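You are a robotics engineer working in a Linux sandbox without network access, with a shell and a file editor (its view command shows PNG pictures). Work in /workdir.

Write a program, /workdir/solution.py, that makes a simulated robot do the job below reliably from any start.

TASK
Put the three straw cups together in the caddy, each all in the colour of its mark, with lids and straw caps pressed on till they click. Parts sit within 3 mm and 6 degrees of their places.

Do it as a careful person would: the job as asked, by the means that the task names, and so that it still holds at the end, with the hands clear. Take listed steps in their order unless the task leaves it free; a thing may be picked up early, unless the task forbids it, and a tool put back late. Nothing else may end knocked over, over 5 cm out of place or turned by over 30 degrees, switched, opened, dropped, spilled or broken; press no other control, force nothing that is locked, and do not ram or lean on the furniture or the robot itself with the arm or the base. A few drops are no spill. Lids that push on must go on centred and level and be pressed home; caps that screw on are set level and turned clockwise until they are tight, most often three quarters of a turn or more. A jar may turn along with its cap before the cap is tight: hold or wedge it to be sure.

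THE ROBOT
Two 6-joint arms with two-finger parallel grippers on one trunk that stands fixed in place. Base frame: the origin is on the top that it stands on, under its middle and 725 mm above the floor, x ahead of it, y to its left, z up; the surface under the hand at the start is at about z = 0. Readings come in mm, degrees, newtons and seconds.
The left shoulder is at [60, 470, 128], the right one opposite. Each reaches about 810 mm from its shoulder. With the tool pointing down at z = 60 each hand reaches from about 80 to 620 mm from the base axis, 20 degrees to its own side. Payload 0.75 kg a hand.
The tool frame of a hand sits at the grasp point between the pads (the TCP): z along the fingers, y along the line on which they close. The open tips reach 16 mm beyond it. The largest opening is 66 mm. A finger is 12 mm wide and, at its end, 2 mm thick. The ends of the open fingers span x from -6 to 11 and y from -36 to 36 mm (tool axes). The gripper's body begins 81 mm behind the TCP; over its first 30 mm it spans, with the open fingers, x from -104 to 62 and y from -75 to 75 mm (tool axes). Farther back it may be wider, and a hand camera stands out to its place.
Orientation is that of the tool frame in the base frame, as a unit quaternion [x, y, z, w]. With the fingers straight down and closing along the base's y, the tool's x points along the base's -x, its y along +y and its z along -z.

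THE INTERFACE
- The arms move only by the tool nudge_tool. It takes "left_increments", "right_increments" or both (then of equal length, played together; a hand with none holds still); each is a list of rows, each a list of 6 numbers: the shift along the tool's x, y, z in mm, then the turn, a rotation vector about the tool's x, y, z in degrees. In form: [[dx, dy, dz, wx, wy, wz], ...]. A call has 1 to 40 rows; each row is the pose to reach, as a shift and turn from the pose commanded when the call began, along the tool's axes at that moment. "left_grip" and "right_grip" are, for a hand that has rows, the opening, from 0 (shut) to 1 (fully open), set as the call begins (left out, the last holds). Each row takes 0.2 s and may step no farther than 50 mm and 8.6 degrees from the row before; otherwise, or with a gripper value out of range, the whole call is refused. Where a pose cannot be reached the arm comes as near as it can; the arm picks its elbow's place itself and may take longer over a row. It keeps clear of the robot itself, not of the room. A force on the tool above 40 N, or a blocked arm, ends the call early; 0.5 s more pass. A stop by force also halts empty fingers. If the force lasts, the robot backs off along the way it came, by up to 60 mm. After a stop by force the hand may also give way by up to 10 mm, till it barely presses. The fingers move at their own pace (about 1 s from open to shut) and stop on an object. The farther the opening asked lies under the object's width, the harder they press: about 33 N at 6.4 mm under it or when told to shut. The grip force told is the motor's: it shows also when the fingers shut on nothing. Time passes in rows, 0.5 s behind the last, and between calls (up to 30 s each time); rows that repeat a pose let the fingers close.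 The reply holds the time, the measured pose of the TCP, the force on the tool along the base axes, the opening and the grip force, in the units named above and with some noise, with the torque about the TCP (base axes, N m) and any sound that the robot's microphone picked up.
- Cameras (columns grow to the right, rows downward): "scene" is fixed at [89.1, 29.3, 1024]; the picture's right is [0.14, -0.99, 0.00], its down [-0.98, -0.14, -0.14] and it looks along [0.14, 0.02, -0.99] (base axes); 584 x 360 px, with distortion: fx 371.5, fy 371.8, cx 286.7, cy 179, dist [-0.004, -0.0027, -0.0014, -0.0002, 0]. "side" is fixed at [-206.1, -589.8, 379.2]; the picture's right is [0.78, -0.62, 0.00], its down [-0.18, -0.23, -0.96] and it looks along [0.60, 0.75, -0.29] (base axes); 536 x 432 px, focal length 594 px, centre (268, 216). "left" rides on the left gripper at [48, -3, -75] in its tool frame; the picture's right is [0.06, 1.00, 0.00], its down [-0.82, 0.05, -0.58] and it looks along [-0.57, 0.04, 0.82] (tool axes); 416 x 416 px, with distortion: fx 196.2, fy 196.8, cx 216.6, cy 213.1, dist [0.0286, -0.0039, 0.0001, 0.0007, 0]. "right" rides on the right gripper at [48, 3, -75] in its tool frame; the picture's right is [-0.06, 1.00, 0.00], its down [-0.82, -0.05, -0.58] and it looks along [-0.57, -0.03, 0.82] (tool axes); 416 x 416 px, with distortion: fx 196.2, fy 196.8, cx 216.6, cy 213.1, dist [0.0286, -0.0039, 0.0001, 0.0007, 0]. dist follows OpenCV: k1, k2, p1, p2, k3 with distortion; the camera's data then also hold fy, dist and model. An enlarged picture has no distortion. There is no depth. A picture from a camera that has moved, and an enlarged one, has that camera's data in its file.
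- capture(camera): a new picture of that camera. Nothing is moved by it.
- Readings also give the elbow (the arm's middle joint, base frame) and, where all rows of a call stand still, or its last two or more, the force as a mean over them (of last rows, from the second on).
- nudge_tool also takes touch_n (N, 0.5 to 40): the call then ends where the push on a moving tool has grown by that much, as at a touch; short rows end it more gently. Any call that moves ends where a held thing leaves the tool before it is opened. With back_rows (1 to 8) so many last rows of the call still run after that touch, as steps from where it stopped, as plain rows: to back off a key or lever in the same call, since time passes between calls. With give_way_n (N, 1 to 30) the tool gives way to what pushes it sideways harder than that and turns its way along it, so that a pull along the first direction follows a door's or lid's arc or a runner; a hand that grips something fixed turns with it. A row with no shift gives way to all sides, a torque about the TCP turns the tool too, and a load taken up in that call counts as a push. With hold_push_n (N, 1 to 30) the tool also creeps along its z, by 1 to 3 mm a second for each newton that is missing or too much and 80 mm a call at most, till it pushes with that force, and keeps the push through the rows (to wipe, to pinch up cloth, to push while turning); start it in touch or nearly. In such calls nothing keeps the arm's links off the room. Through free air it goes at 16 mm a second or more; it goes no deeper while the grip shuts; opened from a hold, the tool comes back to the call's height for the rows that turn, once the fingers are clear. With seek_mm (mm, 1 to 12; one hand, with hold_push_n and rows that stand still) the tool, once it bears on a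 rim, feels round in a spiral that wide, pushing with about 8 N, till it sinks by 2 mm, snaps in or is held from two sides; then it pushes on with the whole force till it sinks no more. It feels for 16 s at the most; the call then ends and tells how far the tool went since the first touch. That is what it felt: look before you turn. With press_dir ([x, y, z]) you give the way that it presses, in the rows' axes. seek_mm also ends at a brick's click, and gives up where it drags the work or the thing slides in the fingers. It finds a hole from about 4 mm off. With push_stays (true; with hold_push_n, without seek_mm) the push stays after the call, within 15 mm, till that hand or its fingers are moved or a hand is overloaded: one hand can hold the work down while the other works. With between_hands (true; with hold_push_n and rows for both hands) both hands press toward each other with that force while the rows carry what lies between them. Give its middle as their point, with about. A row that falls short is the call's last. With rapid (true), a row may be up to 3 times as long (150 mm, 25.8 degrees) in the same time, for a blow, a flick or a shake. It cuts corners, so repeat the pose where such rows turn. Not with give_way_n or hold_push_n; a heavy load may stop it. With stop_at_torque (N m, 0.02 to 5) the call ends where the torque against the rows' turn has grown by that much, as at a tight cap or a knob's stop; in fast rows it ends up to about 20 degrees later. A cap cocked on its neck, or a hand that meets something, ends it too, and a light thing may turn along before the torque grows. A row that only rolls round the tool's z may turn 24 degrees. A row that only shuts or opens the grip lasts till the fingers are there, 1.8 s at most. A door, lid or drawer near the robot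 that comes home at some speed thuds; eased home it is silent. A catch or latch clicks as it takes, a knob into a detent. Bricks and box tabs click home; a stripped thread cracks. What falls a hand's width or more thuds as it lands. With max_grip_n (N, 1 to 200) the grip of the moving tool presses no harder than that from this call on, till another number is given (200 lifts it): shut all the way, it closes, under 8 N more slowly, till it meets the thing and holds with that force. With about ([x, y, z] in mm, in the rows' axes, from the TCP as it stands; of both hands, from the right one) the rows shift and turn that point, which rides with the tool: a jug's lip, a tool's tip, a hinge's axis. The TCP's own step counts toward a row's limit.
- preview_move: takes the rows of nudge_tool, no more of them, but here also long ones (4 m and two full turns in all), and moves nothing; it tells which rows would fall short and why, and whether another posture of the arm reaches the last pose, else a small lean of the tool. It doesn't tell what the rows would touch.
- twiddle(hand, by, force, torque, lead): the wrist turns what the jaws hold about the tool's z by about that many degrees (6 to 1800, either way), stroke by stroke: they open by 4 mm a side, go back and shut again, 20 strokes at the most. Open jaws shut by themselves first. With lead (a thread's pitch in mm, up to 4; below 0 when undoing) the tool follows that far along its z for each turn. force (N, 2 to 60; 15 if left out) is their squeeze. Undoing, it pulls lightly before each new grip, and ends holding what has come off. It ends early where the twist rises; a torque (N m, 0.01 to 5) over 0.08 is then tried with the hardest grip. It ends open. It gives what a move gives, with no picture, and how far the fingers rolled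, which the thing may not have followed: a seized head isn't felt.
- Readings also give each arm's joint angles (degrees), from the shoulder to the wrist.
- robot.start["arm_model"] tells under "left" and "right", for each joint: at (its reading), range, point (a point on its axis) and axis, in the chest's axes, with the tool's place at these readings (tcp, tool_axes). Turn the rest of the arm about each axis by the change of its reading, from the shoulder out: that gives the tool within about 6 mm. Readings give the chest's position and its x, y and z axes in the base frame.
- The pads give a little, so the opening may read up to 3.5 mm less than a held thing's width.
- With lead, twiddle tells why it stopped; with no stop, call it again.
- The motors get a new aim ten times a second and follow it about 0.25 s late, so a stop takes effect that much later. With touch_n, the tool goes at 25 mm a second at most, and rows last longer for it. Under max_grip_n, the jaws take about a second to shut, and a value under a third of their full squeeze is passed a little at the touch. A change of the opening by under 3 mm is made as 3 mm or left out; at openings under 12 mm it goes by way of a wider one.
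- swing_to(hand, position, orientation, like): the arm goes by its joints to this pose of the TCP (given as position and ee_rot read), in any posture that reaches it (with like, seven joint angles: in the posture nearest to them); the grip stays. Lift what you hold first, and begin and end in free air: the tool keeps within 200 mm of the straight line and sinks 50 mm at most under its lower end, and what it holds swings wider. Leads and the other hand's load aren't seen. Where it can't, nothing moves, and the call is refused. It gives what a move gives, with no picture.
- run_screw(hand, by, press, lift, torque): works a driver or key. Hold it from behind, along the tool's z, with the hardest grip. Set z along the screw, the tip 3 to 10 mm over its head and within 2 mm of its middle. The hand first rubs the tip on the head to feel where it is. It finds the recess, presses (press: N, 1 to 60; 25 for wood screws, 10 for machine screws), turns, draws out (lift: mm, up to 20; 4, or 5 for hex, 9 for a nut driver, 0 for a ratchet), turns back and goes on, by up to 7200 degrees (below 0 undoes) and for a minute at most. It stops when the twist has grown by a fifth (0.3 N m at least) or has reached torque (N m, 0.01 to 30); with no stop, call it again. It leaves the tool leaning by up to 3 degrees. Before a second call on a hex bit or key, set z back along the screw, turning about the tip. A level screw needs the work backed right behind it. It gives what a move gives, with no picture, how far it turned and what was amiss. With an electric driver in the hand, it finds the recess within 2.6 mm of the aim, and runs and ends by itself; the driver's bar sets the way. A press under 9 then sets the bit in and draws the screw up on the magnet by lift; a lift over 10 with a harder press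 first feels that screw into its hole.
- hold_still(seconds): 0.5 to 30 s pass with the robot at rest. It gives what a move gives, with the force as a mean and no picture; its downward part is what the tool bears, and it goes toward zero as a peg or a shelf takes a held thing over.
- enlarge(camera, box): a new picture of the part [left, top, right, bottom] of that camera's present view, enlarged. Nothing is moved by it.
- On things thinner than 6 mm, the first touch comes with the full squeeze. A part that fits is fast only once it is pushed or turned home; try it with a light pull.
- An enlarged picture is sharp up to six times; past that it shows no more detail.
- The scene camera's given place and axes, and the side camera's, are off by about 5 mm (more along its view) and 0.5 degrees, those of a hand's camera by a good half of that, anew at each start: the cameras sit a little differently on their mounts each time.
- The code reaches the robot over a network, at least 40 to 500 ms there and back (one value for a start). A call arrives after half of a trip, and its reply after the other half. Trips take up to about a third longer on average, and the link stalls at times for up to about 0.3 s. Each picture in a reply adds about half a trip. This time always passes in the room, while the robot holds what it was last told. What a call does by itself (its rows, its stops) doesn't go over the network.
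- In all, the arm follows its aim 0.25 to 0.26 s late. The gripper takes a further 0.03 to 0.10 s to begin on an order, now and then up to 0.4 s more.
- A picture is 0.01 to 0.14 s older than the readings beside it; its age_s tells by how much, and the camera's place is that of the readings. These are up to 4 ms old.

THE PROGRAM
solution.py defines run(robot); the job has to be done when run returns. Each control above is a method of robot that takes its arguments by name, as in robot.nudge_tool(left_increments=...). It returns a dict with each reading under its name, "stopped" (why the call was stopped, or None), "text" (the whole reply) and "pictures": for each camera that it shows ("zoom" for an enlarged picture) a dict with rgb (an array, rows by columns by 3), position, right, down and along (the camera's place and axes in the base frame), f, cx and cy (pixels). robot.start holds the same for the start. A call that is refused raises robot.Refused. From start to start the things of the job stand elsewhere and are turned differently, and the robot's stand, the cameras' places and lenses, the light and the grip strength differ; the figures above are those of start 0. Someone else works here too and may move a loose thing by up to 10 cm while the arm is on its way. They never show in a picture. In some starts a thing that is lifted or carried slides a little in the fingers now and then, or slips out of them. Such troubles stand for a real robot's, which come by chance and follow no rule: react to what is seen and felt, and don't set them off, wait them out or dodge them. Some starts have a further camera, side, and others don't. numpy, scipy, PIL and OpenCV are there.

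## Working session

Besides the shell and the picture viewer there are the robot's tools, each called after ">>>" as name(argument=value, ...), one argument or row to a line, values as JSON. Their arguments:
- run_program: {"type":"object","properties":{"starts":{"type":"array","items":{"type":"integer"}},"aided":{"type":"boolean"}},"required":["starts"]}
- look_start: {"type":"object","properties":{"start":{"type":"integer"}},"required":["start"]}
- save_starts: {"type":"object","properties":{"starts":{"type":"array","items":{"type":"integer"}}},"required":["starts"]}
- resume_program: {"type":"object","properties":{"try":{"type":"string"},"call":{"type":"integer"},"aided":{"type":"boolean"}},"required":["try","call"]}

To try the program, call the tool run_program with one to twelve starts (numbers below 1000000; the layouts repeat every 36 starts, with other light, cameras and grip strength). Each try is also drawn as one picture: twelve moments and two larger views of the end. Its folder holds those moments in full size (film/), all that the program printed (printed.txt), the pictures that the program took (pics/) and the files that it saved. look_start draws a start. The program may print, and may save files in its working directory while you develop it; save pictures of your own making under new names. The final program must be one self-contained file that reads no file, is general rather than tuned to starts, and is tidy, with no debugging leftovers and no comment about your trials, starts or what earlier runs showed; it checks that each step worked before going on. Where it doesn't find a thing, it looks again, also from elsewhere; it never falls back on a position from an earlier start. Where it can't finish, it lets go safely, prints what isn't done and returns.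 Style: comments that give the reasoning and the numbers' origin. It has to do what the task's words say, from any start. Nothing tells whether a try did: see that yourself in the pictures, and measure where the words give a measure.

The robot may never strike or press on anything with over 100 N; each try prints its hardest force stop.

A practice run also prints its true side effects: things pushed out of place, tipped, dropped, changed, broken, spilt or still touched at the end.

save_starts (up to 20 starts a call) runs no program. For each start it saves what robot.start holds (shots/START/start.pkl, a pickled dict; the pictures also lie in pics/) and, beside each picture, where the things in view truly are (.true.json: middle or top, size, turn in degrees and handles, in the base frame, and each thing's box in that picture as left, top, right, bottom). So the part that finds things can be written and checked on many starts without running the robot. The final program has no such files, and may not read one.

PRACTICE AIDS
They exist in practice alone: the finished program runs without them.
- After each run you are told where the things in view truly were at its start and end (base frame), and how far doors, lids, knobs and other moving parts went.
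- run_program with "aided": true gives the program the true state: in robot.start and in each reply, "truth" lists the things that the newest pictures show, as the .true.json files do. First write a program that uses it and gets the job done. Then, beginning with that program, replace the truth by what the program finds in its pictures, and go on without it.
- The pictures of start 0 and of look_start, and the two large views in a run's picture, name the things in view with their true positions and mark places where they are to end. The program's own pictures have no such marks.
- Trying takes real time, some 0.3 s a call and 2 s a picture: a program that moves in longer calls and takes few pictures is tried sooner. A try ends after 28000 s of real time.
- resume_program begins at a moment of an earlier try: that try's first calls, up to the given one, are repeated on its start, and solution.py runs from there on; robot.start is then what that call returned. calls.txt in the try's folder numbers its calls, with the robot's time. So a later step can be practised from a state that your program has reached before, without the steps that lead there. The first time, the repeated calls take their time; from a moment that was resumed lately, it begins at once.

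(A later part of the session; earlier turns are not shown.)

```bash
cd /workdir && cat src/i_planner.py src/j_hands.py src/k_job.py dev/dbg.py dev/e6.py dev/off.py
```

```text
# ---------------------------------------------------------------- choosing how to move a part

BASES = {"lid": "beaker", "straw": "lid", "cap": "straw"}
# A seated part's foot along the axis of the part that takes it.
SEATS = {"lid": BEAKER.length - 9, "straw": BEAKER_FLOOR - (BEAKER.length - 9), "cap": 130.0}


class Planner(Survey):
    """Chooses arm, grasp and, where one grasp will not do, a place to set a part down on the way."""

    def base(self, part):
        return self.things.get(f"{part.colour} {BASES[part.kind]}" if part.kind in BASES else "caddy")

    def planned_seat(self, kind, colour):
        caddy = self.things["caddy"]
        if kind == "beaker":
            return caddy.T @ pose([(caddy.shape.marks.index(colour) - 1) * WELL_PITCH, WELL_Y, WELL_FLOOR])
        return shifted(self.planned_seat(BASES[kind], colour), UP * SEATS[kind])

    def cup(self, part):
        """The parts of its own cup, which the grasps are made to clear."""
        return [t for t in self.things.values() if t.colour == part.colour and (t.done or t is part)]

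    def holds(self, part, T, lift, **room):
        """All ways to have the part at T, by arm and grasp."""
        found = {}
        for side, arm in self.arms.items():
            space = Room(self, arm, other_arm=False, **room)
            for k, (cost, grasp) in enumerate(GRASPS[part.kind]):
                hold = best_hold(space, part.kind, T, grasp, lift)
                if hold:
                    found[side, k] = hold._replace(cost=hold.cost + cost)
        return found

    @staticmethod
    def pairing(picks, places):
        """The cheapest grasp that serves at both ends: (cost, the hold to pick with), or None."""
        both = [(picks[key].cost + places[key].cost, picks[key]) for key in picks if key in places]
        return min(both, key=lambda pair: pair[0], default=None)

    def lift(self, part):
        """How far to raise a part before it can travel."""
        return 58.0 if part.in_holder else 35.0

    def ends(self, part, finished=False):
        """Holds where the part is and at its seat; finished: as it will be when its turn comes."""
        without, extra, own = [part], [], self.cup(part)
        if finished:
            earlier = [t for t in self.things.values() if t.kind in BASES.values()]
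            without, own = without + earlier, earlier + [part]
            extra = [(t.shape, self.planned_seat(t.kind, t.colour), t.colour) for t in earlier]
        picks = self.holds(part, part.T, self.lift(part), without=without, extra=[e[:2] for e in extra])
        places = self.holds(part, self.planned_seat(part.kind, part.colour), HANDLING[part.kind].entry + HOVER,
                            without=own, extra=[e[:2] for e in extra if e[2] != part.colour])
        return picks, {key: hold for key, hold in places.items() if abs(hold.grasp[2, 1]) < 0.5}

    def free_spots(self, part):
        """Places on bare wood that both arms reach, those with most room around them first."""
        spots = box(np.arange(120, 440, 30), np.arange(-270, 271, 30), [0])
        room = Room(self, self.arms["left"], [part], other_arm=False)
        free = cKDTree(room.points[:, :2]).query(spots[:, :2])[0]
        bare = self.unknown.query(spots[:, :2])[0]
        caddy = self.things["caddy"]
        free = np.minimum(free, caddy.shape.distance(apply(inv(caddy.T), spots + 10 * UP)) - 40)
        score = np.minimum(free, 90) - 0.15 * np.linalg.norm(spots - [240, 0, 0], axis=1)
        chosen = []
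        for k in np.argsort(-score):
            if min(free[k], bare[k] + 10) > 45 and all(np.linalg.norm(spots[k] - p) > 50 for p in chosen):
                chosen.append(spots[k])
        return chosen

    def stopover(self, part, picks, places, finished=False):
        """(cost, hold, pose) for setting the part down where it can be taken on to its seat; or None."""
        best = None
        for count, spot in enumerate(self.free_spots(part)[:8]):
            if best and count >= 2:
                break
            standing = part.kind in ("beaker", "lid")
            for T in [pose(spot)] if standing else [lying(part.kind, spot, a * DEG) for a in range(0, 360, 45)]:
                there = self.holds(part, T, 35, without=[part])
                first, second = self.pairing(picks, there), self.pairing(there, places)
                if first and second and (best is None or first[0] + second[0] < best[0]):
                    best = first[0] + second[0], first[1], T
        return best


# ---------------------------------------------------------------- handling one part

HELPER_VIEW = information([1.5] * 3, [0.3] * 3)     # so that the working hand's camera sets the frame


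class Hands(Planner):
    """Picks, sets down and fits parts, by eye."""

    def seat(self, part):
        """Where the part belongs on its base as that was last seen."""
        base = self.base(part)
        if part.kind == "beaker":
            return self.planned_seat(part.kind, part.colour)
        if part.kind == "straw":        # upright through the bore
            return pose(apply(base.T, 15 * UP) + UP * (SEATS["straw"] - 15))
        return base.T @ pose(UP * SEATS[part.kind])

    def mouth(self, part):
        """Points around the opening that takes the part."""
        seat, entry = self.seat(part), HANDLING[part.kind].entry
        radius, depth = {"beaker": (50, 5), "lid": (30, 35), "straw": (30, 20), "cap": (8, 30)}[part.kind]
        return apply(seat, np.vstack([ring(radius, entry, 8), ring(radius, entry - depth, 8)]))

    def journey(self, arm, goal, **options):
        """Travels to a pose; the other arm is parked first if it is in the way."""
        q = arm.solve(goal, 0.5)
        if q is None:
            raise Trouble(f"the {arm.side} arm cannot reach there")
        self.park(self.other(arm))
        self.travel(arm, q, **options)

    def shows(self, thing, views):
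        return thing.match > 0.4 and (thing.kind == "caddy" or (self.filled(thing, views) or 1) > 0.5)

    def sight(self, part, views, reaches=(6, 3, 1.5)):
        """Refits a resting part; False if it is not where it was."""
        before = part.T
        part.rest_at(before, 1.0, 0.3)
        self.fit([part], views, reaches)
        DBG('    sight', part.name, round(part.match, 2), self.filled(part, views), part.T[:3, 3] - before[:3, 3])
        if not self.shows(part, views):
            part.T = before
            return False
        return True

    # ---- picking

    def pick(self, part, hold):
        arm, how = hold.arm, HANDLING[part.kind]

        def tool(back=0.0):
            return spun(part.T, hold.spin) @ hold.grasp @ pose(-back * UP)

        def check(reaches):
            if not self.sight(part, [self.look(arm.side, part.corners, 14)], reaches):
                raise Trouble(f"the {part.name} is not where it was")

        self.journey(arm, tool(STANDOFF), rest=3, **{arm.side + "_grip": how.opening / FULL_OPENING})
        check((8, 4, 2, 1.2))
        arm.settle(tool(STANDOFF - 12), 1.0)
        arm.glide(tool(3), 6, speed=8)
        arm.settle(tool(), 0.8)
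        check((3, 1.5, 1))
        arm.settle(tool(), 0.8, tries=3)
        rise = part.T[:3, 2] if part.in_holder else UP
        lift = self.lift(part)
        arm.grip(0, how.force, 3)
        arm.held, arm.in_hand = part, inv(hold.grasp)
        DBG('    gripped', arm.width)
        self.feel(arm)
        arm.glide(shifted(arm.pose, rise * lift), 8, speed=12, rest=2)
        self.carry(arm)
        self.in_hand(arm, [self.look(arm.side, part.corners)])

    def feel(self, arm):
        """The pads give, so a held part reads up to 3.5 mm narrower than it is."""
        if not -5.5 < arm.width - HANDLING[arm.held.kind].width < 3:
            raise Trouble(f"the {arm.held.name} is not between the fingers")

    def in_hand(self, arm, views, base=None):
        """Measures how the part sits in the hand, and with it where its base is."""
        part, tool = arm.held, arm.pose
        self.feel(arm)
        self.carry(arm)
        before = part.T

        def expect(T):
            # Flat pads leave it free to slide along them and to swing about the line between them.
            A = carried_to(T, tool @ pose(10 * UP))
            part.expect(T, A.T @ information([3, 0.4, 3], [1.2, 6, 1.2], tool[:3, :3]) @ A)

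        expect(before)
        best = self.fit_alone(part, views, (4, 2, 1.2)).match, part.T
        for swing, slide in itertools.product((0, 7, -7, 15, -15, 25, -25, 38, -38), (0, 6, 13)):
            if best[0] > 0.65:
                break
            swung = tool @ pose(10 * UP, rot([0, swing * DEG, 0])) @ pose(-10 * UP) @ inv(tool) @ before
            expect(shifted(swung, -slide * unit(UP - tool[:3, 1] * tool[2, 1])))
            if self.fit_alone(part, views, (8, 4, 2, 1.2)).match > best[0] + 0.03:
                best = part.match, part.T
        expect(best[1])
        if base:
            base.rest_at(base.T, 1.0, 0.4)
        self.fit([part] + [base] * bool(base), views, (4, 2, 1))
        DBG('    in hand', part.name, round(part.match, 2), round(part.seen), self.filled(part, views),
            gap(before, part.T) / np.r_[1, 1, 1, DEG, DEG, DEG], base and (round(base.match, 2), round(base.seen), gap(base.expected, base.T)[:3]))
        if not self.shows(part, views):
            part.T = before
            raise Trouble(f"the {part.name} was not seen in the hand")
        arm.in_hand = inv(tool) @ part.T
        if base and not self.shows(base, views):
            base.T = base.expected
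            raise Trouble(f"the {base.name} is not where it was")

    # ---- fitting

    def watch(self, arm, part):
        """Sends the other hand to where its camera tells most about the part and its base."""
        helper, things, target = self.other(arm), (part, self.base(part)), self.mouth(part).mean(0)
        room = Room(self, helper)

        def known(camera, q):
            """Information on each thing that an enlarged picture from there would give."""
            view = self.lens(camera, q)
            found = [self.edges(view, thing, 0) for thing in things]
            return [4 * e.normal_form(view.T, e.thing.T, 1)[0] if e else np.zeros((6, 6)) for e in found]

        own, best = known(arm.side, arm.q), (np.inf, None)
        for yaw, rise, pitch, distance in itertools.product(range(0, 360, 15), (12, 28), (15, 45), (210, 290)):
            R = tool_axes(yaw * DEG, pitch * DEG)
            eye = target + distance * (UP * np.sin(rise * DEG) - heading(yaw * DEG) * np.cos(rise * DEG))
            q = helper.solve(pose(eye - R @ self.mounts[helper.side][:3, 3], R), 8)
            if q is None or room.clearance(q, helper.width, True) < 35:
                continue
            doubt = 0.01 * distance / 210
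            for thing, first, second in zip(things, own, known(helper.side, q)):
                A = carried_to(thing.T, pose(target))[:3]
                doubt += np.trace(A @ np.linalg.inv(first + second + information([2] * 3, [3] * 3)) @ A.T)
            if doubt < best[0]:
                best = doubt, q, (yaw, rise, pitch, distance)
        DBG('    watch', best[0], best[2:])
        if best[1] is None:
            return "scene"
        self.travel(helper, best[1], rest=3)
        return helper.side

    def look_twice(self, arm, second, part):
        """The part and the mouth of its base, from the working hand and from another camera."""
        self.call("hold_still", seconds=0.5)
        self.carry(arm)
        points = np.vstack([part.corners, self.mouth(part)])
        views = [self.look(arm.side, points, 8), self.look(second, points, 12)]
        views[1].noise = HELPER_VIEW
        return views

    def offset(self, part, height=0.0):
        """The part against its seat: sideways at that height on the part, upward (mm), and tilt."""
        D = inv(self.seat(part)) @ part.T
        return np.hypot(*apply(D, UP * height)[:2]), D[2, 3], np.arccos(min(D[2, 2], 1))

    def lower(self, arm, tool, heights, tip):
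        """Down through these heights over the seat; returns where it was held up, or None."""
        for height in heights:
            arm.correct(tool(height), tip, speed=5)
            miss = arm.miss(tool(height), tip)
            DBG('      lower', height, miss[:3], miss[3:] / DEG, arm.force)
            self.carry(arm)
            if miss[2] < -2.2:
                arm.slack = arm.lead
                return height - miss[2]
        return None

    def fit_on(self, arm):
        """Brings the held part onto its base."""
        part, base, how = arm.held, self.base(arm.held), HANDLING[arm.held.kind]
        room = Room(self, arm, self.cup(part), other_arm=False)
        hold = best_hold(room, part.kind, self.seat(part), inv(arm.in_hand), how.entry + HOVER)
        if not hold:
            raise Trouble(f"the {part.name} cannot be put on as it is held")

        def tool(height):
            return spun(self.seat(part) @ pose(height * UP), hold.spin) @ inv(arm.in_hand)

        self.journey(arm, tool(how.entry + HOVER))
        second = self.watch(arm, part)
        self.in_hand(arm, self.look_twice(arm, second, part), base)
        within = 0.4 if part.kind in ("straw", "cap") else 0.8
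        for _ in range(4):
            tip = arm.in_hand[:3, 3]
            if np.hypot(*arm.miss(tool(how.entry), tip)[:2]) > 3:
                arm.glide(tool(how.entry + HOVER - 3), speed=10)
            arm.settle(tool(how.entry + 3.5), within, tip)
            self.in_hand(arm, self.look_twice(arm, second, part), base)
            DBG('    offset', self.offset(part))
            if self.offset(part)[0] < within + 0.4:
                break
        tip = arm.in_hand[:3, 3]
        heights = {"beaker": (22, 16, 8, 2, -0.5), "lid": (8, 4), "cap": (10, 7, 4.5),
                   "straw": (97.5, 94.5, 91)}[part.kind]
        stuck = self.lower(arm, tool, heights, tip)
        self.in_hand(arm, self.look_twice(arm, second, part), base)
        DBG('    entered', stuck, self.offset(part))
        if part.kind == "straw":
            stuck = self.lower(arm, tool, (82, 66, 46, 26, 10, 4, 0.5), arm.in_hand[:3, 3] + 40 * arm.in_hand[:3, 2])
            self.in_hand(arm, self.look_twice(arm, second, part), base)
            DBG('    down', stuck, self.offset(part))
        if part.kind in ("lid", "cap"):
            self.press(arm, tool(0))
        self.let_go(arm)
        views = self.look_twice(arm, second, part)
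        part.rest_at(part.T, 3, 3)
        base.rest_at(base.T, 1.0, 0.4)
        self.fit([part, base], views, (4, 2, 1))
        DBG('    seated', round(part.match, 2), self.offset(part))
        part.done = True

    def press(self, arm, goal):
        q, point = arm.solve(goal, 0), apply(arm.in_hand, 15 * UP)
        self.sounds = []
        for newtons in (6, 12, 18, 24, 29):
            reply = arm.push(q, point, newtons)
            miss = arm.miss(goal, point)
            DBG('      press', newtons, miss[:3], miss[3:] / DEG, arm.force, arm.width)
            if self.sounds or reply["stopped"]:
                break
        arm.push(arm.q, point, 0)
        self.carry(arm)
        return bool(self.sounds)

    def let_go(self, arm):
        part = arm.held
        self.carry(arm)
        arm.grip(HANDLING[part.kind].opening, rows=2)
        arm.held = None
        arm.glide(arm.pose @ pose(-STANDOFF * UP), 8, speed=10)

    def set_down(self, arm, T):
        """Puts the held part on the table at T."""
        part = arm.held
        hold = best_hold(Room(self, arm, other_arm=False), part.kind, T, inv(arm.in_hand), 35)
        if not hold:
            raise Trouble(f"the {part.name} cannot be set down as it is held")

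        def tool(height):
            return spun(shifted(T, UP * height), hold.spin) @ inv(arm.in_hand)

        self.journey(arm, tool(35))
        arm.glide(tool(6), 8, speed=8)
        self.lower(arm, tool, (2, 0), arm.in_hand[:3, 3])
        self.let_go(arm)
        part.T = T
        self.sight(part, [self.look(arm.side, part.corners, 14)])


# ---------------------------------------------------------------- the job

class Job(Hands):
    def bring(self, part):
        picks, places = self.ends(part)
        direct = self.pairing(picks, places)
        if not direct or direct[0] > 3:
            relay = self.stopover(part, picks, places)
            if relay and (not direct or relay[0] + 0.5 < direct[0]):
                DBG('  relay', part.name, relay[0], relay[2][:3, 3])
                self.pick(part, relay[1])
                self.set_down(relay[1].arm, relay[2])
                direct = self.pairing(*self.ends(part))
        if not direct:
            raise Trouble(f"no grasp takes the {part.name} to its place")
        DBG('  bring', part.name, direct[1].arm.side, round(direct[0], 2), round(np.arctan2(direct[1].grasp[0, 2], -direct[1].grasp[2, 2]) / DEG))
        self.pick(part, direct[1])
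        self.fit_on(direct[1].arm)

import pickle, time, traceback, os
np.set_printoptions(precision=2,suppress=True,linewidth=220,legacy='1.25')
def _fmt(x):
    if isinstance(x,(float,np.floating)): return f'{x:.2f}'
    if isinstance(x,tuple): return '('+' '.join(map(_fmt,x))+')'
    return str(x)
_out=open('dbg.txt','w')
def DBG(*a): print(*map(_fmt,a),file=_out,flush=True)
LOG=[]
_look=Station.look
def _look2(self,camera,points=None,border=12.0):
    v=_look(self,camera,points,border); v.number=len(LOG)
    v.things={n:t.T.copy() for n,t in self.things.items()}; v.call=self.calls
    d=v.__dict__
    LOG.append(v); _slim()
    return v
def _slim():
    for v in LOG[:-40]:
        if hasattr(v,'rgb') and not hasattr(v,'rgb8') and v.number>60:
            v.rgb8=(v.rgb*255+.5).astype(np.uint8); del v.rgb, v.hsv; v.maps={}
Station.look=_look2
_fit=Station.fit
def _fit2(self,things,views,*a,**k):
    _fit(self,things,views,*a,**k)
    if len(views)<4:
        for v in views: v.fitted={t.name:t.T.copy() for t in things}
        DBG('        views',[v.number for v in views])
Station.fit=_fit2
_call=Station.call
Station.calls=0
def _call2(self,name,**kw):
    r=_call(self,name,**kw); self.calls+=1
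    if 't' in r: self.t=r['t']
    if r.get('truth'):
        self.truth=getattr(self,'truth',{}); self.truth.update({t['name'].replace('beaker lid','lid').replace('straw cap','cap').replace('cup caddy','caddy').replace('straw holder','holder'):t for t in r['truth']})
    if 'left_position' in r:
        extra=[l for l in r['text'].splitlines() if not l.startswith(('left_','right_','chest','t:','left joints','right joints','stops so far'))]
        if extra: DBG('   >>',self.calls,r.get('t'),name,extra)
    return r
Station.call=_call2
def dump(st,name='log.pkl'):
    out=[]
    for v in LOG:
        d={k:x for k,x in v.__dict__.items() if k not in('rgb','hsv','maps')}
        if 'rgb8' not in d: d['rgb8']=(v.rgb*255+.5).astype(np.uint8)
        out.append(d)
    pickle.dump(dict(views=out,start=getattr(st,'start0',st.robot.start),scene=st.scene_error,errors={h:a.errors for h,a in st.arms.items()},things={n:(t.kind,t.colour,t.T,getattr(t.shape,'marks',None)) for n,t in st.things.items()},fix=[T for s,T in st.fixtures if s is LEAFLET],truth=getattr(st,'truth',None)),open(name,'wb'))
def checkpoint(st,tag):
    DBG(f'== {tag} call {st.calls} t {st.t} cpu {time.process_time():.0f} wall {time.time()-_T0:.0f}')
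    pickle.dump(dict(start=getattr(st,'start0',st.robot.start),calls=st.calls,scene=st.scene_error,arms={h:(a.errors,a.slack,a.held and a.held.name,a.in_hand) for h,a in st.arms.items()},
        things={n:(t.kind,t.colour,t.T,getattr(t.shape,'marks',None),t.done) for n,t in st.things.items()},fix=[(None if s is LEAFLET else s.clouds,T) for s,T in st.fixtures[3:]],
        unknown=st.unknown.data,wood={n:l.wood for n,l in st.lenses.items()}),open(f'cp_{st.calls}.pkl','wb'))
def restore(cls,robot,path):
    d=pickle.load(open(path,'rb')); now=robot.start
    class R: start=d['start']
    st=cls(R); st.robot=robot; st.start0=d['start']; st.calls=d['calls']; st.scene_error=d['scene']
    for n,(kind,colour,T,marks,done) in d['things'].items():
        st.things[n]=Thing(kind,colour,Caddy(marks) if kind=='caddy' else HOLDER if kind=='holder' else SHAPES[kind],T); st.things[n].done=done
    for h,a in st.arms.items():
        a.errors,a.slack,held,a.in_hand=d['arms'][h]; a.held=held and st.things[held]
    st.fixtures+=[(LEAFLET if c is None else Solid(c),T) for c,T in d['fix']]; st.unknown=cKDTree(d['unknown'])
    for n,l in st.lenses.items(): l.wood=d['wood'][n]
    st.call('hold_still',seconds=0.5)
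    return st
_T0=time.time()
def compare(st):
    for n,t in st.things.items():
        tr=getattr(st,'truth',{}).get(n)
        s=f'{n:14s} {t.middle} match {getattr(t,"match",0):.2f} seen {getattr(t,"seen",0):.0f}'
        if tr:
            s+=f' err {t.middle-tr["centre"]}'
            if t.kind=='cap': s+=f' yaw err {wrapped(np.arctan2(t.T[1,2],t.T[0,2])-tr["yaw"]*DEG)/DEG:.0f}'
        DBG(s)
    DBG('leaflets',[(T[:2,3].round(),round(np.arctan2(T[1,0],T[0,0])/DEG)) for s,T in st.fixtures[3:]])
    for h,a in st.arms.items(): DBG(h,a.errors[:6]/DEG,a.errors[6:9],a.errors[9:12]/DEG,a.errors[12:15],a.errors[15:]/DEG)
    DBG('scene',st.scene_error[:3],st.scene_error[3:]/DEG)
def run(robot):
    st=Job(robot)
    try:
        st.survey(); compare(st); checkpoint(st,'survey')
        for kind in SHAPES:
            for c in ('green',):
                st.bring(st.things[f'{c} {kind}']); checkpoint(st,f'{c} {kind}')
        for a in st.arms.values(): st.park(a)
    except Exception: DBG(traceback.format_exc())
    finally: dump(st)
import pickle, json, glob, sys, time
def DBG(*a): print(*a)
for f in sorted(glob.glob('/workdir/src/*.py')): exec(compile(open(f).read(),f,'exec'))
np.set_printoptions(precision=2,suppress=True,linewidth=200)
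class Fake:
    def __init__(s,start): s.start=start
def load(run,cls=None,things=True):
    d=pickle.load(open(glob.glob(f'/workdir/runs/{run}*/log.pkl')[0] if not run.endswith('.pkl') else run,'rb'))
    st=(cls or Survey)(Fake(d['start']))
    st.scene_error=d['scene']
    for h in SIDES: st.arms[h].errors=d['errors'][h]
    if things:
        for n,(kind,colour,T,marks) in d['things'].items():
            sh=Caddy(marks) if kind=='caddy' else HOLDER if kind=='holder' else SHAPES[kind]
            st.things[n]=Thing(kind,colour,sh,T)
    st.fixtures+=[(LEAFLET,T) for T in d['fix']]
    views=[]
    for x in d['views']:
        v=View.__new__(View); v.__dict__.update(x); v.rgb=x['rgb8'].astype(np.float32)/255
        v.hsv=cv2.cvtColor(cv2.GaussianBlur(v.rgb,(0,0),0.8),cv2.COLOR_RGB2HSV); v.maps={}
        v.T=moved(st.camera(v)[0],v.offset)
        views.append(v)
    st.truth=d['truth']; st.d=d
    return st,views
def draw(view,objs,k=2,crop=None):
    im=cv2.resize((view.rgb*255).astype(np.uint8)[...,::-1],None,fx=k,fy=k,interpolation=cv2.INTER_CUBIC).copy()
    for o in objs:
        sh,T,c=(o.shape,o.T,o.colour) if isinstance(o,Thing) else o
        eye=apply(inv(T),view.T[:3,3])
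        if hasattr(sh,'edges'): E=[(n,X) for n,ol,(X,t,_) in sh.edges(eye,c)]
        else: E=[('dark',np.vstack(sh.clouds))]
        for name,X in E:
            W=apply(T,X)
            for uv,z in zip(view.project(W),view.depth(W)):
                if z>10 and np.abs(uv).max()<3000: cv2.circle(im,tuple(np.round(((uv+.5)*k-.5)*8).astype(int)),8,(0,0,255) if name!='dark' else (255,255,0),-1,cv2.LINE_AA,3)
    if crop is not None:
        p,r=crop; c=((view.project(p)+.5)*k).astype(int); r=int(r*k*view.f[0]/view.depth(p))
        im=cv2.getRectSubPix(im,(2*r,2*r),(float(c[0]),float(c[1])))
    cv2.putText(im,f'{getattr(view,"number","")} {view.camera}',(3,14),0,0.5,(255,0,0),1)
    return im
def grid(ims,cols,out='/workdir/dev/m.png',h=None):
    if h: ims=[cv2.resize(i,(int(i.shape[1]*h/i.shape[0]),h),interpolation=cv2.INTER_AREA if h<i.shape[0] else cv2.INTER_CUBIC) for i in ims]
    H=max(i.shape[0] for i in ims);W=max(i.shape[1] for i in ims)
    g=np.zeros(((len(ims)+cols-1)//cols*H,cols*W,3),np.uint8)
    for k,i in enumerate(ims): g[k//cols*H:k//cols*H+i.shape[0],k%cols*W:k%cols*W+i.shape[1]]=i
    cv2.imwrite(out,g)
```

```bash
cd /workdir && ls runs/011_start9 runs/011_start9/film; grep -v "views \[" runs/011_start9/dbg.txt | cut -c1-200 | sed -n 30,260p
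```

```text
runs/011_start9:
calls.txt
cp_147.pkl
cp_198.pkl
cp_54.pkl
cp_99.pkl
dbg.txt
film
film.png
log.pkl
pics
printed.txt
solution.py

runs/011_start9/film:
00_0s.png
01_17s.png
02_55s.png
03_86s.png
04_123s.png
05_162s.png
06_202s.png
07_241s.png
08_308s.png
09_362s.png
10_447s.png
11_510s.png
holder         [ 398.4  -185.38   16.  ] match 0.00 seen 0 err [ 0.4  -3.38 -0.  ]
leaflets [(array([479., 150.]), 0), (array([ 507., -438.]), -2), (array([0., 0.]), 0)]
left [-1.04  0.18 -0.34  3.9   0.06  2.  ] [1.48 1.48 0.92] [-0.09 -0.09  0.09] [-1.33  0.92 -3.26] [ 0.08 -0.11 -0.14]
right [ 0.22  0.12 -0.48 -1.1   1.27  1.96] [ 2.57 -1.1   0.82] [-0.15 -0.1   0.02] [-0.32  0.41  2.36] [0.08 0.13 0.19]
scene [-3.72 -3.24  6.14] [ 0.3   0.27 -0.49]
== survey call 54 t 174.9 cpu 16 wall 188
  bring green beaker left 1.00 15
    sight green beaker 0.77 1.00 [ 0.04 -0.48  1.42]
      settle [ 4.09 -0.21 -7.34] [-0.23 -0.08  0.26]
      settle [-0.86 -0.35  1.41] [-0.15 -0.22 -0.28]
      settle [ 0.2  -0.81  1.41] [-0.61 -0.02 -0.23]
      settle [-0.29  0.15  0.9 ] [-0.66 -0.02 -0.24]
      settle [-0.57  0.07  0.32] [-0.65 -0.46 -0.25]
      settle [ 0.25  0.28 -3.  ] [-0.21 -0.25  0.  ]
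      settle [ 0.27 -0.09  1.12] [-0.33 -0.24  0.12]
      settle [-0.34 -1.85  1.11] [-0.74 -0.04 -0.4 ]
      settle [ 0.37 -0.47  0.96] [-0.69 -0.14  0.02]
      settle [-1.06 -0.15 -0.36] [-0.35 -0.23 -0.45]
      settle [0.62 0.14 0.77] [-0.98 -0.51 -0.27]
    sight green beaker 0.67 1.00 [-0.13  0.07  0.23]
      settle [0.61 0.09 1.  ] [-0.91 -0.43 -0.27]
      settle [-0.02  1.47 -0.93] [-0.14 -0.02  0.08]
      settle [-0.25 -0.45  0.15] [0.12 0.09 0.05]
    gripped 57.60
    in hand green beaker 0.66 58 1.00 [-0.25  0.32  0.24  0.12  0.37 -0.02] None
    watch 0.06 ((45 12 45 290))
    in hand green beaker 0.74 122 0.93 [ 0.21 -0.03 -0.54 -0.2  -0.35 -0.04] (0.72 146 [-0.52  0.04  0.61])
      settle [-1.36 -0.39 -9.18] [ 0.3   0.57 -0.07]
      settle [-1.11  2.04 -2.67] [ 0.17  0.31 -0.15]
      settle [-0.64  0.15  0.65] [-0.26 -0.08 -0.11]
    in hand green beaker 0.77 127 0.90 [-0.2  -0.09  0.07  0.04  0.14  0.02] (0.73 127 [-0.06  0.19  0.27])
    offset (0.41 26.49 0.01)
      lower 22 [ 1.72 -0.63  1.69] [-0.15 -0.6  -0.14] [ 3.9  -4.33  5.54]
      lower 16 [0.54 0.04 0.73] [-0.15 -0.21  0.07] [ 2.67 -2.56  5.65]
      lower 8 [0.19 0.18 0.79] [ 0.08 -0.24 -0.22] [ 1.7  -2.93  5.92]
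      lower 2 [-1.39 -0.44 -0.33] [-0.06  0.31  0.02] [ 2.25 -3.04  9.29]
      lower -0.50 [-1.48  0.   -2.72] [-0.01  0.41 -0.19] [ 2.03 -1.4  10.69]
    in hand green beaker 0.76 79 0.92 [ 0.08  0.02  0.33  0.07 -0.42  0.02] (0.69 99 [ 0.35 -0.37 -0.32])
    entered 2.22 (1.29 2.73 0.01)
    seated 0.82 (0.97 2.81 0.01)
== green beaker call 99 t 256.4 cpu 18 wall 320
  bring green lid left 1.00 0
    sight green lid 0.94 1.00 [-0.17  0.27  0.98]
      settle [-0.56 -3.16 -8.6 ] [-0.24  0.11 -0.08]
      settle [0.71 0.84 0.05] [-0.18 -0.16 -0.17]
      settle [-0.29  0.72  0.22] [-0.25  0.11 -0.08]
      settle [-0.09  2.2  -4.95] [ 0.14 -0.06  0.28]
      settle [ 0.26 -0.3   0.69] [ 0.01  0.02 -0.21]
    sight green lid 0.93 1.00 [-0.05 -0.02  0.45]
      settle [ 0.42 -0.3   1.14] [-0.02  0.43 -0.21]
      settle [ 0.64 -0.49  2.72] [-0.21  0.26 -0.25]
      settle [1.45 0.31 0.27] [-0.19 -0.46  0.33]
    gripped 17.40
    in hand green lid 0.56 27 1.00 [-0.4   0.29  0.88  0.18  0.55 -0.04] None
    watch 0.07 ((15 12 45 210))
    in hand green lid 0.49 54 0.87 [ 0.25  0.06 -1.34 -0.4  -0.54  0.06] (0.75 72 [-0.22 -0.    0.07])
      settle [-1.15  0.21 -9.54] [0.11 0.28 0.17]
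      settle [ 1.12  1.63 -4.85] [ 0.42 -0.02 -0.17]
      settle [-1.11  0.57  0.93] [ 0.06  0.05 -0.16]
      settle [-0.84  0.14 -0.74] [-0.22 -0.22  0.13]
      settle [-0.12  0.93 -0.45] [-0.24 -0.24  0.18]
      settle [ 0.89 -0.27  0.55] [-0.51 -0.62 -0.1 ]
    in hand green lid 0.50 44 0.87 [ 0.37 -0.06 -0.4  -0.04 -3.24 -0.05] (0.79 62 [ 0.14  0.01 -0.45])
    offset (0.04 12.22 0.05)
      lower 8 [2.02 0.59 1.24] [0.07 0.08 0.06] [-14.57  12.36  -4.67]
      lower 4 [-2.6   0.34  0.02] [0.08 0.06 0.06] [-14.23  11.32  -2.08]
    in hand green lid 0.54 43 0.87 [-0.42  0.07  1.12 -0.46  4.61 -0.07] (0.65 53 [ 0.69 -0.03  0.62])
    entered None (0.60 4.47 0.07)
   >> 137 339.10 nudge_tool ['heard: snap']
      press 6 [-1.61  1.6  -3.29] [ 0.52 -0.29 -0.01] [ 7.8  -7.36 19.89] 17.30
      press 12 [-1.45  1.37 -3.26] [ 0.6   0.02 -0.09] [-0.31  0.6  19.07] 17.30
      press 18 [-1.15  1.21 -2.93] [ 0.44  0.1  -0.28] [ 3.32 -1.96 23.96] 17.30
      press 24 [-0.63  1.24 -2.34] [ 0.46  0.01 -0.25] [ 4.36 -3.22 27.1 ] 17.30
      press 29 [-0.51  0.92 -1.27] [ 0.41 -0.09 -0.35] [-3.56  3.27 25.  ] 17.30
    seated 0.75 (0.32 1.90 0.03)
== green lid call 147 t 352.9 cpu 23 wall 408
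  bring green straw right 1.22 65
    sight green straw 0.93 1.00 [-0.08  2.09  1.26]
      settle [-0.02 16.2   2.39] [-0.12 -1.13  0.11]
      settle [0.45 4.07 1.93] [ 0.08 -0.46 -0.17]
      settle [-0.45 -0.17  1.34] [ 0.06 -0.27  0.1 ]
      settle [-0.77 -0.56 -0.15] [-0.1  -0.02 -0.14]
      settle [-0.5   0.68  0.5 ] [-0.18 -0.16 -0.22]
      settle [ 0.3  -2.25 -0.6 ] [-0.77 -0.08 -0.27]
      settle [ 1.11 -1.52  0.61] [-0.42 -0.27 -0.38]
      settle [ 0.81 -0.31  0.79] [-0.53 -0.16 -0.45]
      settle [ 1.29 -0.08  0.79] [-0.4  -0.56 -0.48]
      settle [0.19 0.22 1.21] [ 0.02 -0.43 -0.4 ]
    sight green straw 0.92 0.98 [ 0.01 -1.42  0.55]
      settle [-1.21  0.14 -0.78] [-1.    0.1  -0.54]
      settle [-1.85  0.93  1.63] [-0.05 -0.07 -0.16]
      settle [ 0.36  0.78 -0.85] [ 0.18 -0.16  0.26]
    gripped 6.70
    in hand green straw 0.83 20 1.00 [-0.13 -0.07  2.   -0.69 -0.36  0.08] None
    watch 0.79 ((345 12 15 210))
    in hand green straw 0.87 45 1.00 [-0.72  1.94 -0.4   1.42  0.26  0.02] (0.90 55 [-2.66  1.39 -0.49])
      settle [ -1.48  -2.33 -15.79] [-1.74 -0.04 -0.17]
      settle [-0.6  -2.38 -5.68] [-0.52  0.68 -0.21]
      settle [2.37 0.07 3.6 ] [ 0.22 -0.69  0.15]
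      settle [2.01 0.29 3.51] [ 0.25 -0.59  0.18]
      settle [1.79 0.66 3.43] [ 0.35 -0.11 -0.3 ]
      settle [-2.91  2.29  6.42] [0.56 0.47 0.09]
    in hand green straw 0.86 50 1.00 [-0.1   0.52 -0.06  0.31  0.02  0.03] (0.92 56 [ 0.99  0.27 -0.49])
    offset (0.60 102.43 0.01)
      lower 97.50 [ 0.35 -0.83 -6.58] [-0.6   0.14 -0.01] [-11.47 -15.13  -2.55]
    in hand green straw 0.88 49 1.00 [-0.07 -0.75  0.03 -0.36  0.02  0.02] (0.92 56 [-0.04 -0.59  0.16])
    entered 104.08 (0.97 104.17 0.01)
      lower 82 [ 0.46 -1.12 -5.86] [-0.31 -0.01 -0.27] [7.25 7.85 4.99]
    in hand green straw 0.90 45 1.00 [ 0.19 -0.41 -0.35  0.14 -0.1   0.  ] (0.88 49 [-0.43  1.06  0.21])
    down 87.86 (0.18 86.79 0.01)
    seated 0.23 (1.60 86.61 0.00)
== green straw call 198 t 453.4 cpu 24 wall 538
  bring green cap right 1.06 80
    sight green cap 0.96 1.00 [ 1.2   0.53 -0.32]
      settle [  0.38   1.35 -12.93] [-0.33  0.17 -0.2 ]
      settle [ 1.24  0.39 -0.42] [-0.03  0.2  -0.11]
      settle [ 1.75 -0.1   0.39] [-0.17  0.11 -0.22]
      settle [-0.24  1.2   0.99] [-0.03 -0.04 -0.07]
      settle [-0.73  0.18  0.9 ] [ 0.01 -0.09  0.19]
      settle [-0.18 -0.41  0.49] [0.28 0.02 0.21]
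      settle [-1.27  0.12 -3.59] [ 0.12 -0.06  0.12]
      settle [0.05 0.59 0.23] [ 0.1  -0.09  0.12]
    sight green cap 0.96 1.00 [-0.05 -0.35  0.32]
      settle [-0.03  0.22  0.56] [ 0.08 -0.11 -0.07]
    gripped 16.00
    in hand green cap 0.85 47 1.00 [ 0.46 -0.43  0.67 -0.94 -1.14 -0.2 ] None
    watch 0.33 ((255 12 15 210))
    in hand green cap 0.74 82 1.00 [-1.91 -0.86 -0.21 -2.7   2.71 -0.01] (0.00 0 [0. 0. 0.])
Traceback (most recent call last):
  File "solution.py", line 1833, in run
    st.bring(st.things[f'{c} {kind}']); checkpoint(st,f'{c} {kind}')
    ~~~~~~~~^^^^^^^^^^^^^^^^^^^^^^^^^^
  File "solution.py", line 1749, in bring
    self.fit_on(direct[1].arm)
    ~~~~~~~~~~~^^^^^^^^^^^^^^^
  File "solution.py", line 1663, in fit_on
    self.in_hand(arm, self.look_twice(arm, second, part), base)
    ~~~~~~~~~~~~^^^^^^^^^^^^^^^^^^^^^^^^^^^^^^^^^^^^^^^^^^^^^^^
  File "solution.py", line 1590, in in_hand
    raise Trouble(f"the {base.name} is not where it was")
<run_path>.Trouble: the green straw is not where it was
```

```bash
cd /workdir && ls runs; cat dev/base.py dev/e1.py dev/e2.py dev/e3.py dev/e5.py; sed -n 160,200p runs/011_start9/calls.txt | cut -c1-220
```

```text
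003_start6
004_start6
005_start3
005_start6
006_start0
007_start9
008_start9
009_start9
010_start9
011_start9
import numpy as np, cv2, pickle
from scipy.spatial.transform import Rotation as Rot
np.set_printoptions(precision=2,suppress=True,linewidth=200)
def rv(v): return Rot.from_rotvec(v).as_matrix()
def logr(R): return Rot.from_matrix(R).as_rotvec()
def down(yaw=0,tilt=0,lean=0):
    return rv([0,0,np.radians(yaw)])@np.diag([-1.,1,-1])@rv([0,np.radians(tilt),0])@rv([np.radians(lean),0,0])
class Bot:
    def __init__(s,robot):
        s.r=robot; s.st=dict(robot.start); s.log=[]
    def upd(s,r):
        if 'left_position' in r: s.st=r
        return r
    def pose(s,h): return np.array(s.st[h+'_position']),Rot.from_quat(s.st[h+'_ee_rot']).as_matrix()
    def step(s,h,dp,dr,n=None,speed=30,**kw):
        p,R=s.pose(h)
        d=np.r_[R.T@dp,np.degrees(R.T@dr)]
        if n is None: n=int(min(40,max(1,np.ceil(max(np.linalg.norm(d[:3])/speed,np.linalg.norm(d[3:])/7)))))
        rows=[(d*(i+1)/n).tolist() for i in range(n)]
        if 'grip' in kw: kw[h+'_grip']=kw.pop('grip')
        rows+=[rows[-1]]*kw.pop('hold',0)
        return s.upd(s.r.nudge_tool(**{h+'_increments':rows},**kw))
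    def go(s,h,p1,R1,it=1,**kw):
        for i in range(it):
            p,R=s.pose(h)
            r=s.step(h,np.array(p1)-p,logr(R1@R.T),**kw)
            if r['stopped']: print('STOP',r['stopped'])
        p,R=s.pose(h)
        return np.array(p1)-p,np.degrees(logr(R1@R.T))
    def pic(s,cam,box=None,tag=None):
        r=s.r.capture(camera=cam) if box is None else s.r.enlarge(camera=cam,box=[int(b) for b in box])
        P=r['pictures'][cam if box is None else 'zoom']
        s.log.append(dict(tag=tag,cam=cam,box=box,pic=P,st={k:v for k,v in s.st.items() if k not in('pictures','text','arm_model')},truth=r.get('truth')))
        return P
    def zoom_at(s,cam,P,pt,size,tag=None):
        d=np.array(pt)-P['position']; z=d@P['along']
        u=P['cx']+P['f']*d@P['right']/z; v=P['cy']+P['f']*d@P['down']/z
        H,W=P['rgb'].shape[:2]
        w=max(size*P['f']/z,min(H,W)/6)/2
        u=np.clip(u,w,W-w);v=np.clip(v,w,H-w)
        return s.pic(cam,[u-w,v-w,u+w,v+w],tag)
    def save(s):
        pickle.dump(dict(log=s.log,start=s.r.start),open('log.pkl','wb'))
def things(r): return {t['name']:t for t in r['truth']}
def run(robot):
    b=Bot(robot); T=things(robot.start); PS=robot.start['pictures']
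    for n in ['cup caddy','green beaker','yellow beaker','purple beaker lid','green beaker lid','yellow straw cap','purple straw cap','purple straw']:
        b.zoom_at('side',PS['side'],T[n]['centre'],max(T[n]['size'])*1.15,n)
    # friction / deadband
    h='left'
    print(b.go(h,[300,100,220],down()))
    for i in range(3): print(b.go(h,[300,100,220],down()), b.st[h+'_wrist_force'])
    for ax in range(3):
        for sg in (1,-1):
            out=[]
            for i in range(6):
                p0,R0=b.pose(h); d=np.zeros(3); d[ax]=sg*1.5
                b.step(h,d,np.zeros(3)); p,R=b.pose(h)
                out.append(np.r_[p-p0,np.degrees(logr(R@R0.T))])
            print('ax',ax,sg); print(np.array(out))
    # gripper shape
    for yaw in (45,135,-45):
        b.go(h,[250,100,200],down(yaw),it=2)
        b.zoom_at('side',PS['side'],[250,100,290],300,'grip%d'%yaw)
        b.zoom_at('side',PS['side'],[250,100,225],110,'grip%d'%yaw)
    b.go(h,[250,100,200],down(-45),grip=0.0,hold=5)
    b.zoom_at('side',PS['side'],[250,100,290],300,'gripshut')
    b.zoom_at('side',PS['side'],[250,100,225],110,'gripshut')
    b.pic(h,tag='shut'); b.pic(h,[160,130,280,250],tag='shut')
    print(b.st['text'])
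    b.save()
def run(robot):
    b=Bot(robot); T=things(robot.start); PS=robot.start['pictures']
    rng=np.random.default_rng(1)
    park={'left':[300,520,330],'right':[300,-520,330]}
    for h in park: b.go(h,park[h],down())
    b.pic('scene',tag='scene')
    for c in ([400,50,0],[200,50,0],[300,300,0],[330,-120,0]): b.zoom_at('scene',PS['scene'],c,330,'scene')
    cad=np.array(T['cup caddy']['centre'])
    for h,sg in(('left',1),('right',-1)):
        for k in range(36):
            for tr in range(200):
                p=np.array([rng.uniform(170,380),sg*rng.uniform(-100,300),rng.uniform(190,290)])
                yaw=rng.uniform(-110,110)-sg*40; tilt=rng.uniform(-20,45); lean=rng.uniform(-25,25)
                if k%4==0: tilt=lean=0
                R=down(yaw,tilt,lean)
                c=p+R@[48,0,-75]; d=R.T@(cad-c); d/=np.linalg.norm(d)
                a=np.degrees(np.arctan2(d[0],d[2]))
                w=p-200*R[:,2]
                if -25<a<5 and abs(d[1])<0.45 and 300<np.linalg.norm(w-[60,sg*470,128])<570 and w[0]>110: break
            else: continue
            try:
                b.go(h,p,R); b.pic(h,tag='cal')
                if k%4==0:
                    b.step(h,np.array([0,sg*15,10.]),np.zeros(3)); b.step(h,-np.array([0,sg*15,10.]),np.zeros(3)); b.pic(h,tag='cal')
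            except robot.Refused as e: print(e)
        b.go(h,park[h],down())
    b.save()
import pickle
def run(robot):
    st=robot.start; log=[]
    rng=np.random.default_rng(0)
    rd=lambda st,h: pose(st[h+'_position'],Rotation.from_quat(st[h+'_ee_rot']).as_matrix())
    CH={h:Chain(st['arm_model'][h],np.array([0,0,128.])) for h in SIDES}
    cmd={h:rd(st,h) for h in SIDES}
    def goq(h,q,tag,hold=0):
        C=CH[h]; q0=C.inverse(cmd[h]); T1=C.forward(q); d=gap(cmd[h],T1)
        n=int(np.ceil(max(np.linalg.norm(d[:3])/30,np.abs(q-q0).sum()/DEG/8,1)))
        Ts=[C.forward(q0+(q-q0)*(i+1)/n) for i in range(n)]
        for k in range(0,n,40):
            rows=[]
            for T in Ts[k:k+40]:
                D=inv(cmd[h])@T; rows.append(np.r_[D[:3,3],rotvec(D[:3,:3])/DEG].tolist())
            r=robot.nudge_tool(**{h+'_increments':rows}); cmd[h]=T
        if r['stopped']: print(r['stopped'])
        r2=robot.hold_still(seconds=1.0) if hold else r
        log.append((h,tag,q,{k:v for k,v in r.items() if k.startswith(h)},{k:v for k,v in r2.items() if k.startswith(h)}))
    for h,sg in(('right',-1),('left',1)): goq(h,CH[h].inverse(pose([300,sg*520,330],tool_axes(0))),'park')
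    for h,sg in(('left',1),('right',-1)):
        for T in (pose([300,sg*50,220],tool_axes(0)),pose([370,sg*50,230],tool_axes(0,80*DEG))):
            q=CH[h].inverse(T); goq(h,q,'go',1)
            # all joints at once, triangular
            amp=np.array([.15,.15,.2,.25,.25,.25])*DEG
            for k in [1]*8+[-1]*12+[1]*6:
                q=q+k*amp; goq(h,q,'tri',k==-1)
        for k in range(14):
            T=pose([rng.uniform(200,380),sg*rng.uniform(-80,300),rng.uniform(200,280)],tool_axes(rng.uniform(-50,50)*DEG,rng.uniform(0,40)*DEG))
            q=CH[h].inverse(T)
            if q is not None and CH[h].margin(q)>5: goq(h,q,'rand',1)
        goq(h,CH[h].inverse(pose([300,sg*520,330],tool_axes(0))),'park')
    pickle.dump((st['arm_model'],log),open('log.pkl','wb'))
def run(robot):
    st=Survey(robot); log=[]
    for a in st.arms.values():
        st.park(a)
    arm=st.arms['left']
    arm.grip(0)
    C=np.array([0.14,0.17,0.055,1.8,0.62,1.8])*DEG
    for pitch,yaw,p in ((0,-40,[300,60]),(45,0,[320,100]),(45,-130,[300,60]),(50,-70,[290,60])):
        R=tool_axes(yaw*DEG,pitch*DEG)
        st.travel(arm,arm.solve(pose([*p,200],R)))
        arm.glide(pose([*p,40],R))
        for z in range(34,0,-3):
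            arm.glide(pose([*p,z],R),rest=2,touching=True)
            if arm.pose[2,3]>z+2.5: break
        q0=arm.q.copy(); J=arm.chain.jacobian(q0); sag,play=arm.sag_and_play(q0)
        for F in ([0,0,-5],[0,0,-10],[0,0,-15],[0,0,-20],[0,0,-25],[4,0,-25],[0,4,-25],[-4,0,-25],[0,-4,-25]):
            tau=J[:3].T@np.array(F)/1000
            aim=q0+sag+C*tau+np.tanh(tau/0.3)*play
            r=arm.send([aim]*4,True)
            f=arm.force; m=np.array(r['left_moment'])
            log.append((yaw,aim,arm.q.copy(),arm.sag_and_play(arm.q)[0],f,m,arm.chain.jacobian(arm.q)))
            DBG(yaw,F,arm.pose[:3,3],f,m,(arm.q-q0)/DEG,tau,r['stopped'])
            if r['stopped']: break
        arm.glide(pose([*p,200],R))
    pickle.dump(log,open('log.pkl','wb'))
160 391.9 s nudge_tool
161 393.2 s nudge_tool
162 393.5 s enlarge
163 395.0 s nudge_tool
164 396.3 s nudge_tool
165 397.7 s nudge_tool
166 399.9 s nudge_tool
167 402.6 s nudge_tool
168 402.9 s enlarge
169 404.3 s nudge_tool
170 413.1 s nudge_tool
171 415.2 s nudge_tool
172 424.7 s nudge_tool
173 427.2 s nudge_tool
174 428.7 s hold_still
175 428.9 s enlarge
176 429.3 s enlarge
177 430.8 s nudge_tool
178 432.1 s nudge_tool
179 433.5 s nudge_tool
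180 434.9 s nudge_tool
181 436.2 s nudge_tool
182 437.5 s nudge_tool
183 438.8 s hold_still
184 439.0 s enlarge
185 439.4 s enlarge
186 441.1 s nudge_tool
187 442.3 s hold_still
188 442.6 s enlarge
189 442.9 s enlarge
190 445.3 s nudge_tool
191 446.5 s hold_still
192 446.8 s enlarge
193 447.2 s enlarge
194 449.3 s nudge_tool
195 452.1 s nudge_tool
196 453.4 s hold_still
197 453.6 s enlarge
198 454.0 s enlarge
199 463.6 s nudge_tool
200 465.7 s nudge_tool
```

```bash
cd /workdir && ls -la runs/00[3-8]*/ | grep -E "^runs|pkl"; cat dev/t5.py | head -50; cat dev/t6.py | head -40
```

```text
runs/003_start6/:
runs/004_start6/:
-rw-r--r--  1 agent agent 14596008 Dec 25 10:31 log.pkl
runs/005_start3/:
-rw-r--r--  1 agent agent 52843318 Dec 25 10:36 log.pkl
runs/005_start6/:
-rw-r--r--  1 agent agent 46528006 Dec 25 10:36 log.pkl
runs/006_start0/:
-rw-r--r--  1 agent agent  116416 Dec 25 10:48 log.pkl
runs/007_start9/:
-rw-r--r--  1 agent agent 18916913 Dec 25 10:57 log.pkl
runs/008_start9/:
exec(open('/workdir/dev/lib.py').read())
from scipy.optimize import least_squares
class Chain:
    def __init__(s,m):
        k=[0,1,3,4,5,6]; s.at=np.array(m['at'])[k]*DEG; s.pt=np.array(m['point'])[k]+[0,0,128]; s.ax=unit(np.array(m['axis'])[k])
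        u,_,vt=np.linalg.svd(np.array(m['tool_axes']).T); s.T0=pose(np.array(m['tcp'])+[0,0,128],u@vt)
    def fk(s,q,full=False):
        T=np.eye(4);P=[];A=[]
        for a,p,d in zip(s.ax,s.pt,q-s.at):
            P.append(apply(T,p));A.append(T[:3,:3]@a); R=rot(a*d); T=T@pose(p-R@p,R)
        return (T@s.T0,np.array(P),np.array(A)) if full else T@s.T0
    def tau(s,q):
        T,P,A=s.fk(q,True)
        ms=[(0.8,(P[1]+P[2])/2,1),(0.75,P[2]*.4+P[4]*.6,2),(0.9,P[4]+T[:3,2]*80,4)]
        return np.array([sum(np.dot(A[j],np.cross(c-P[j],-UP*9.81*m))/1000 for m,c,l in ms if l>=j or (l==4 and j<5)) for j in range(6)])
if __name__=='__main__':
  for run in sys.argv[1:]:
    L=pickle.load(open(f'/workdir/runs/{run}/log.pkl','rb'))
    D=pickle.load(open(f'/workdir/dev/{run}_ba.pkl','rb'))
    for h in SIDES:
        C=Chain(L['start']['arm_model'][h]); d=[x for x in D if x[0]==h]
        Q=np.array([np.array(x[3][h+'_joint angles'])[[0,1,3,4,5,6]]*DEG for x in d])
        e=np.array([gap(C.fk(q),read(x[3],h)) for q,x in zip(Q,d)]); print(run,h,'fk vs read',e[:,:3].mean(0),e[:,:3].std(0),e[:,3:].std(0)/DEG)
        M=[inv(read(x[3],h))@x[2] for x in d]; print('  given mount',np.mean(M,0)[:3].round(4).tolist(),np.std(M,0)[:3,3])
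        M0=M[0]; tau=np.array([C.tau(q) for q in Q])
        def res(p,use):
            p=p*use; out=[]
            for q,t,x in zip(Q,tau,d):
                T=C.fk(q+p[:6]*DEG+p[6:12]*t*DEG+p[24:30]*DEG*(q-Q.mean(0))); T=moved(T,np.r_[0,0,0,0,0,0]); T=pose(p[18:21],rot(p[21:24]*DEG))@T
                # keep the fine reading
                T=T@inv(C.fk(q))@read(x[3],h) if False else T
                T=T@pose(p[12:15],rot(p[15:18]*DEG))
                g=gap(T,x[1]@inv(M0)); out.append(np.r_[g[:3],g[3:]/DEG*4])
            return np.r_[np.concatenate(out),p*.02]
        for name,idx in (('off',range(6)),('off+tool',list(range(6))+list(range(12,18))),('+sag',list(range(18))),('+base',range(24)),('+gain',range(30))):
            use=np.zeros(30);use[list(idx)]=1
            r=least_squares(res,np.zeros(30),args=(use,),loss='soft_l1'); f=r.fun[:-30].reshape(-1,6)
            print('  ',name,'rms',np.sqrt((f[:,:3]**2).mean(0)),np.sqrt((f[:,3:]**2).mean(0))/4,'\n       ',[ (r.x*use)[i:i+6].round(2).tolist() for i in range(0,30,6) if use[i]])
src=open('/workdir/dev/t5.py').read(); exec(src[:src.index("if __name__")])
MM={}
for h in SIDES:
    M=[]
    for s in range(36):
        d=pickle.load(open(f'/workdir/shots/{s}/start.pkl','rb'))
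        C=Chain(d['arm_model'][h]); M.append(inv(C.T0)@View(d['pictures'][h],h).given)
    MM[h]=np.mean(M,0); print(h,MM[h][:3].round(4).tolist(),np.std(M,0)[:3,3]); u,_,vt=np.linalg.svd(MM[h][:3,:3]); MM[h][:3,:3]=u@vt
for run in sys.argv[1:]:
    L=pickle.load(open(f'/workdir/runs/{run}/log.pkl','rb'))
    D=pickle.load(open(f'/workdir/dev/{run}_ba.pkl','rb'))
    for h in SIDES:
        C=Chain(L['start']['arm_model'][h]); d=[x for x in D if x[0]==h]
        Q=np.array([np.array(x[3][h+'_joint angles'])[[0,1,3,4,5,6]]*DEG for x in d])
        dQ=np.sign(np.diff(np.vstack([Q[:1],Q]),axis=0))
        M0=MM[h]; tau=np.array([C.tau(q) for q in Q]); F=[inv(C.fk(q))@x[2]@inv(M0) for q,x in zip(Q,d)]
        def res(pp,idx):
            p=np.zeros(60);p[idx]=pp; out=[]
            for q,t,x,f,dq in zip(Q,tau,d,F,dQ):
                qq=q+(p[:6]+p[6:12]*t+p[24:30]*(q-Q.mean(0))+p[30:36]*dq+p[36:42]*np.tanh(t/.1))*DEG
                T,P,A=C.fk(qq,True)
                T[:3,3]+=unit(P[2]-P[1])*p[42]+unit(P[4]-P[2])*p[43]+A[1]*p[44]+A[2]*0
                T=pose(p[18:21],rot(p[21:24]*DEG))@T@f@pose(p[12:15],rot(p[15:18]*DEG))
                g=gap(T,x[1]@inv(M0)); out.append(np.r_[g[:3],g[3:]/DEG*4])
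            return np.r_[np.concatenate(out),pp*.05]
        b=list(range(6))+list(range(12,18)); R=lambda a,b:list(range(a,b))
        print(run,h)
        for name,idx in (('off+tool',b),('sag',b+R(6,12)),('base',b+R(18,24)),('gain',b+R(24,30)),('base+dir',b+R(18,24)+R(30,36)),('base+load',b+R(18,24)+R(36,42)),('base+len',b+R(18,24)+R(42,45)),('base+sag',b+R(18,24)+R(6,12))):
            r=least_squares(res,np.zeros(len(idx)),args=(idx,),loss='soft_l1'); f=r.fun[:-len(idx)].reshape(-1,6)
            print('  ',name,np.sqrt((f[:,:3]**2).mean(0)),np.sqrt((f[:,3:]**2).mean(0))/4,r.x[-6:])
```

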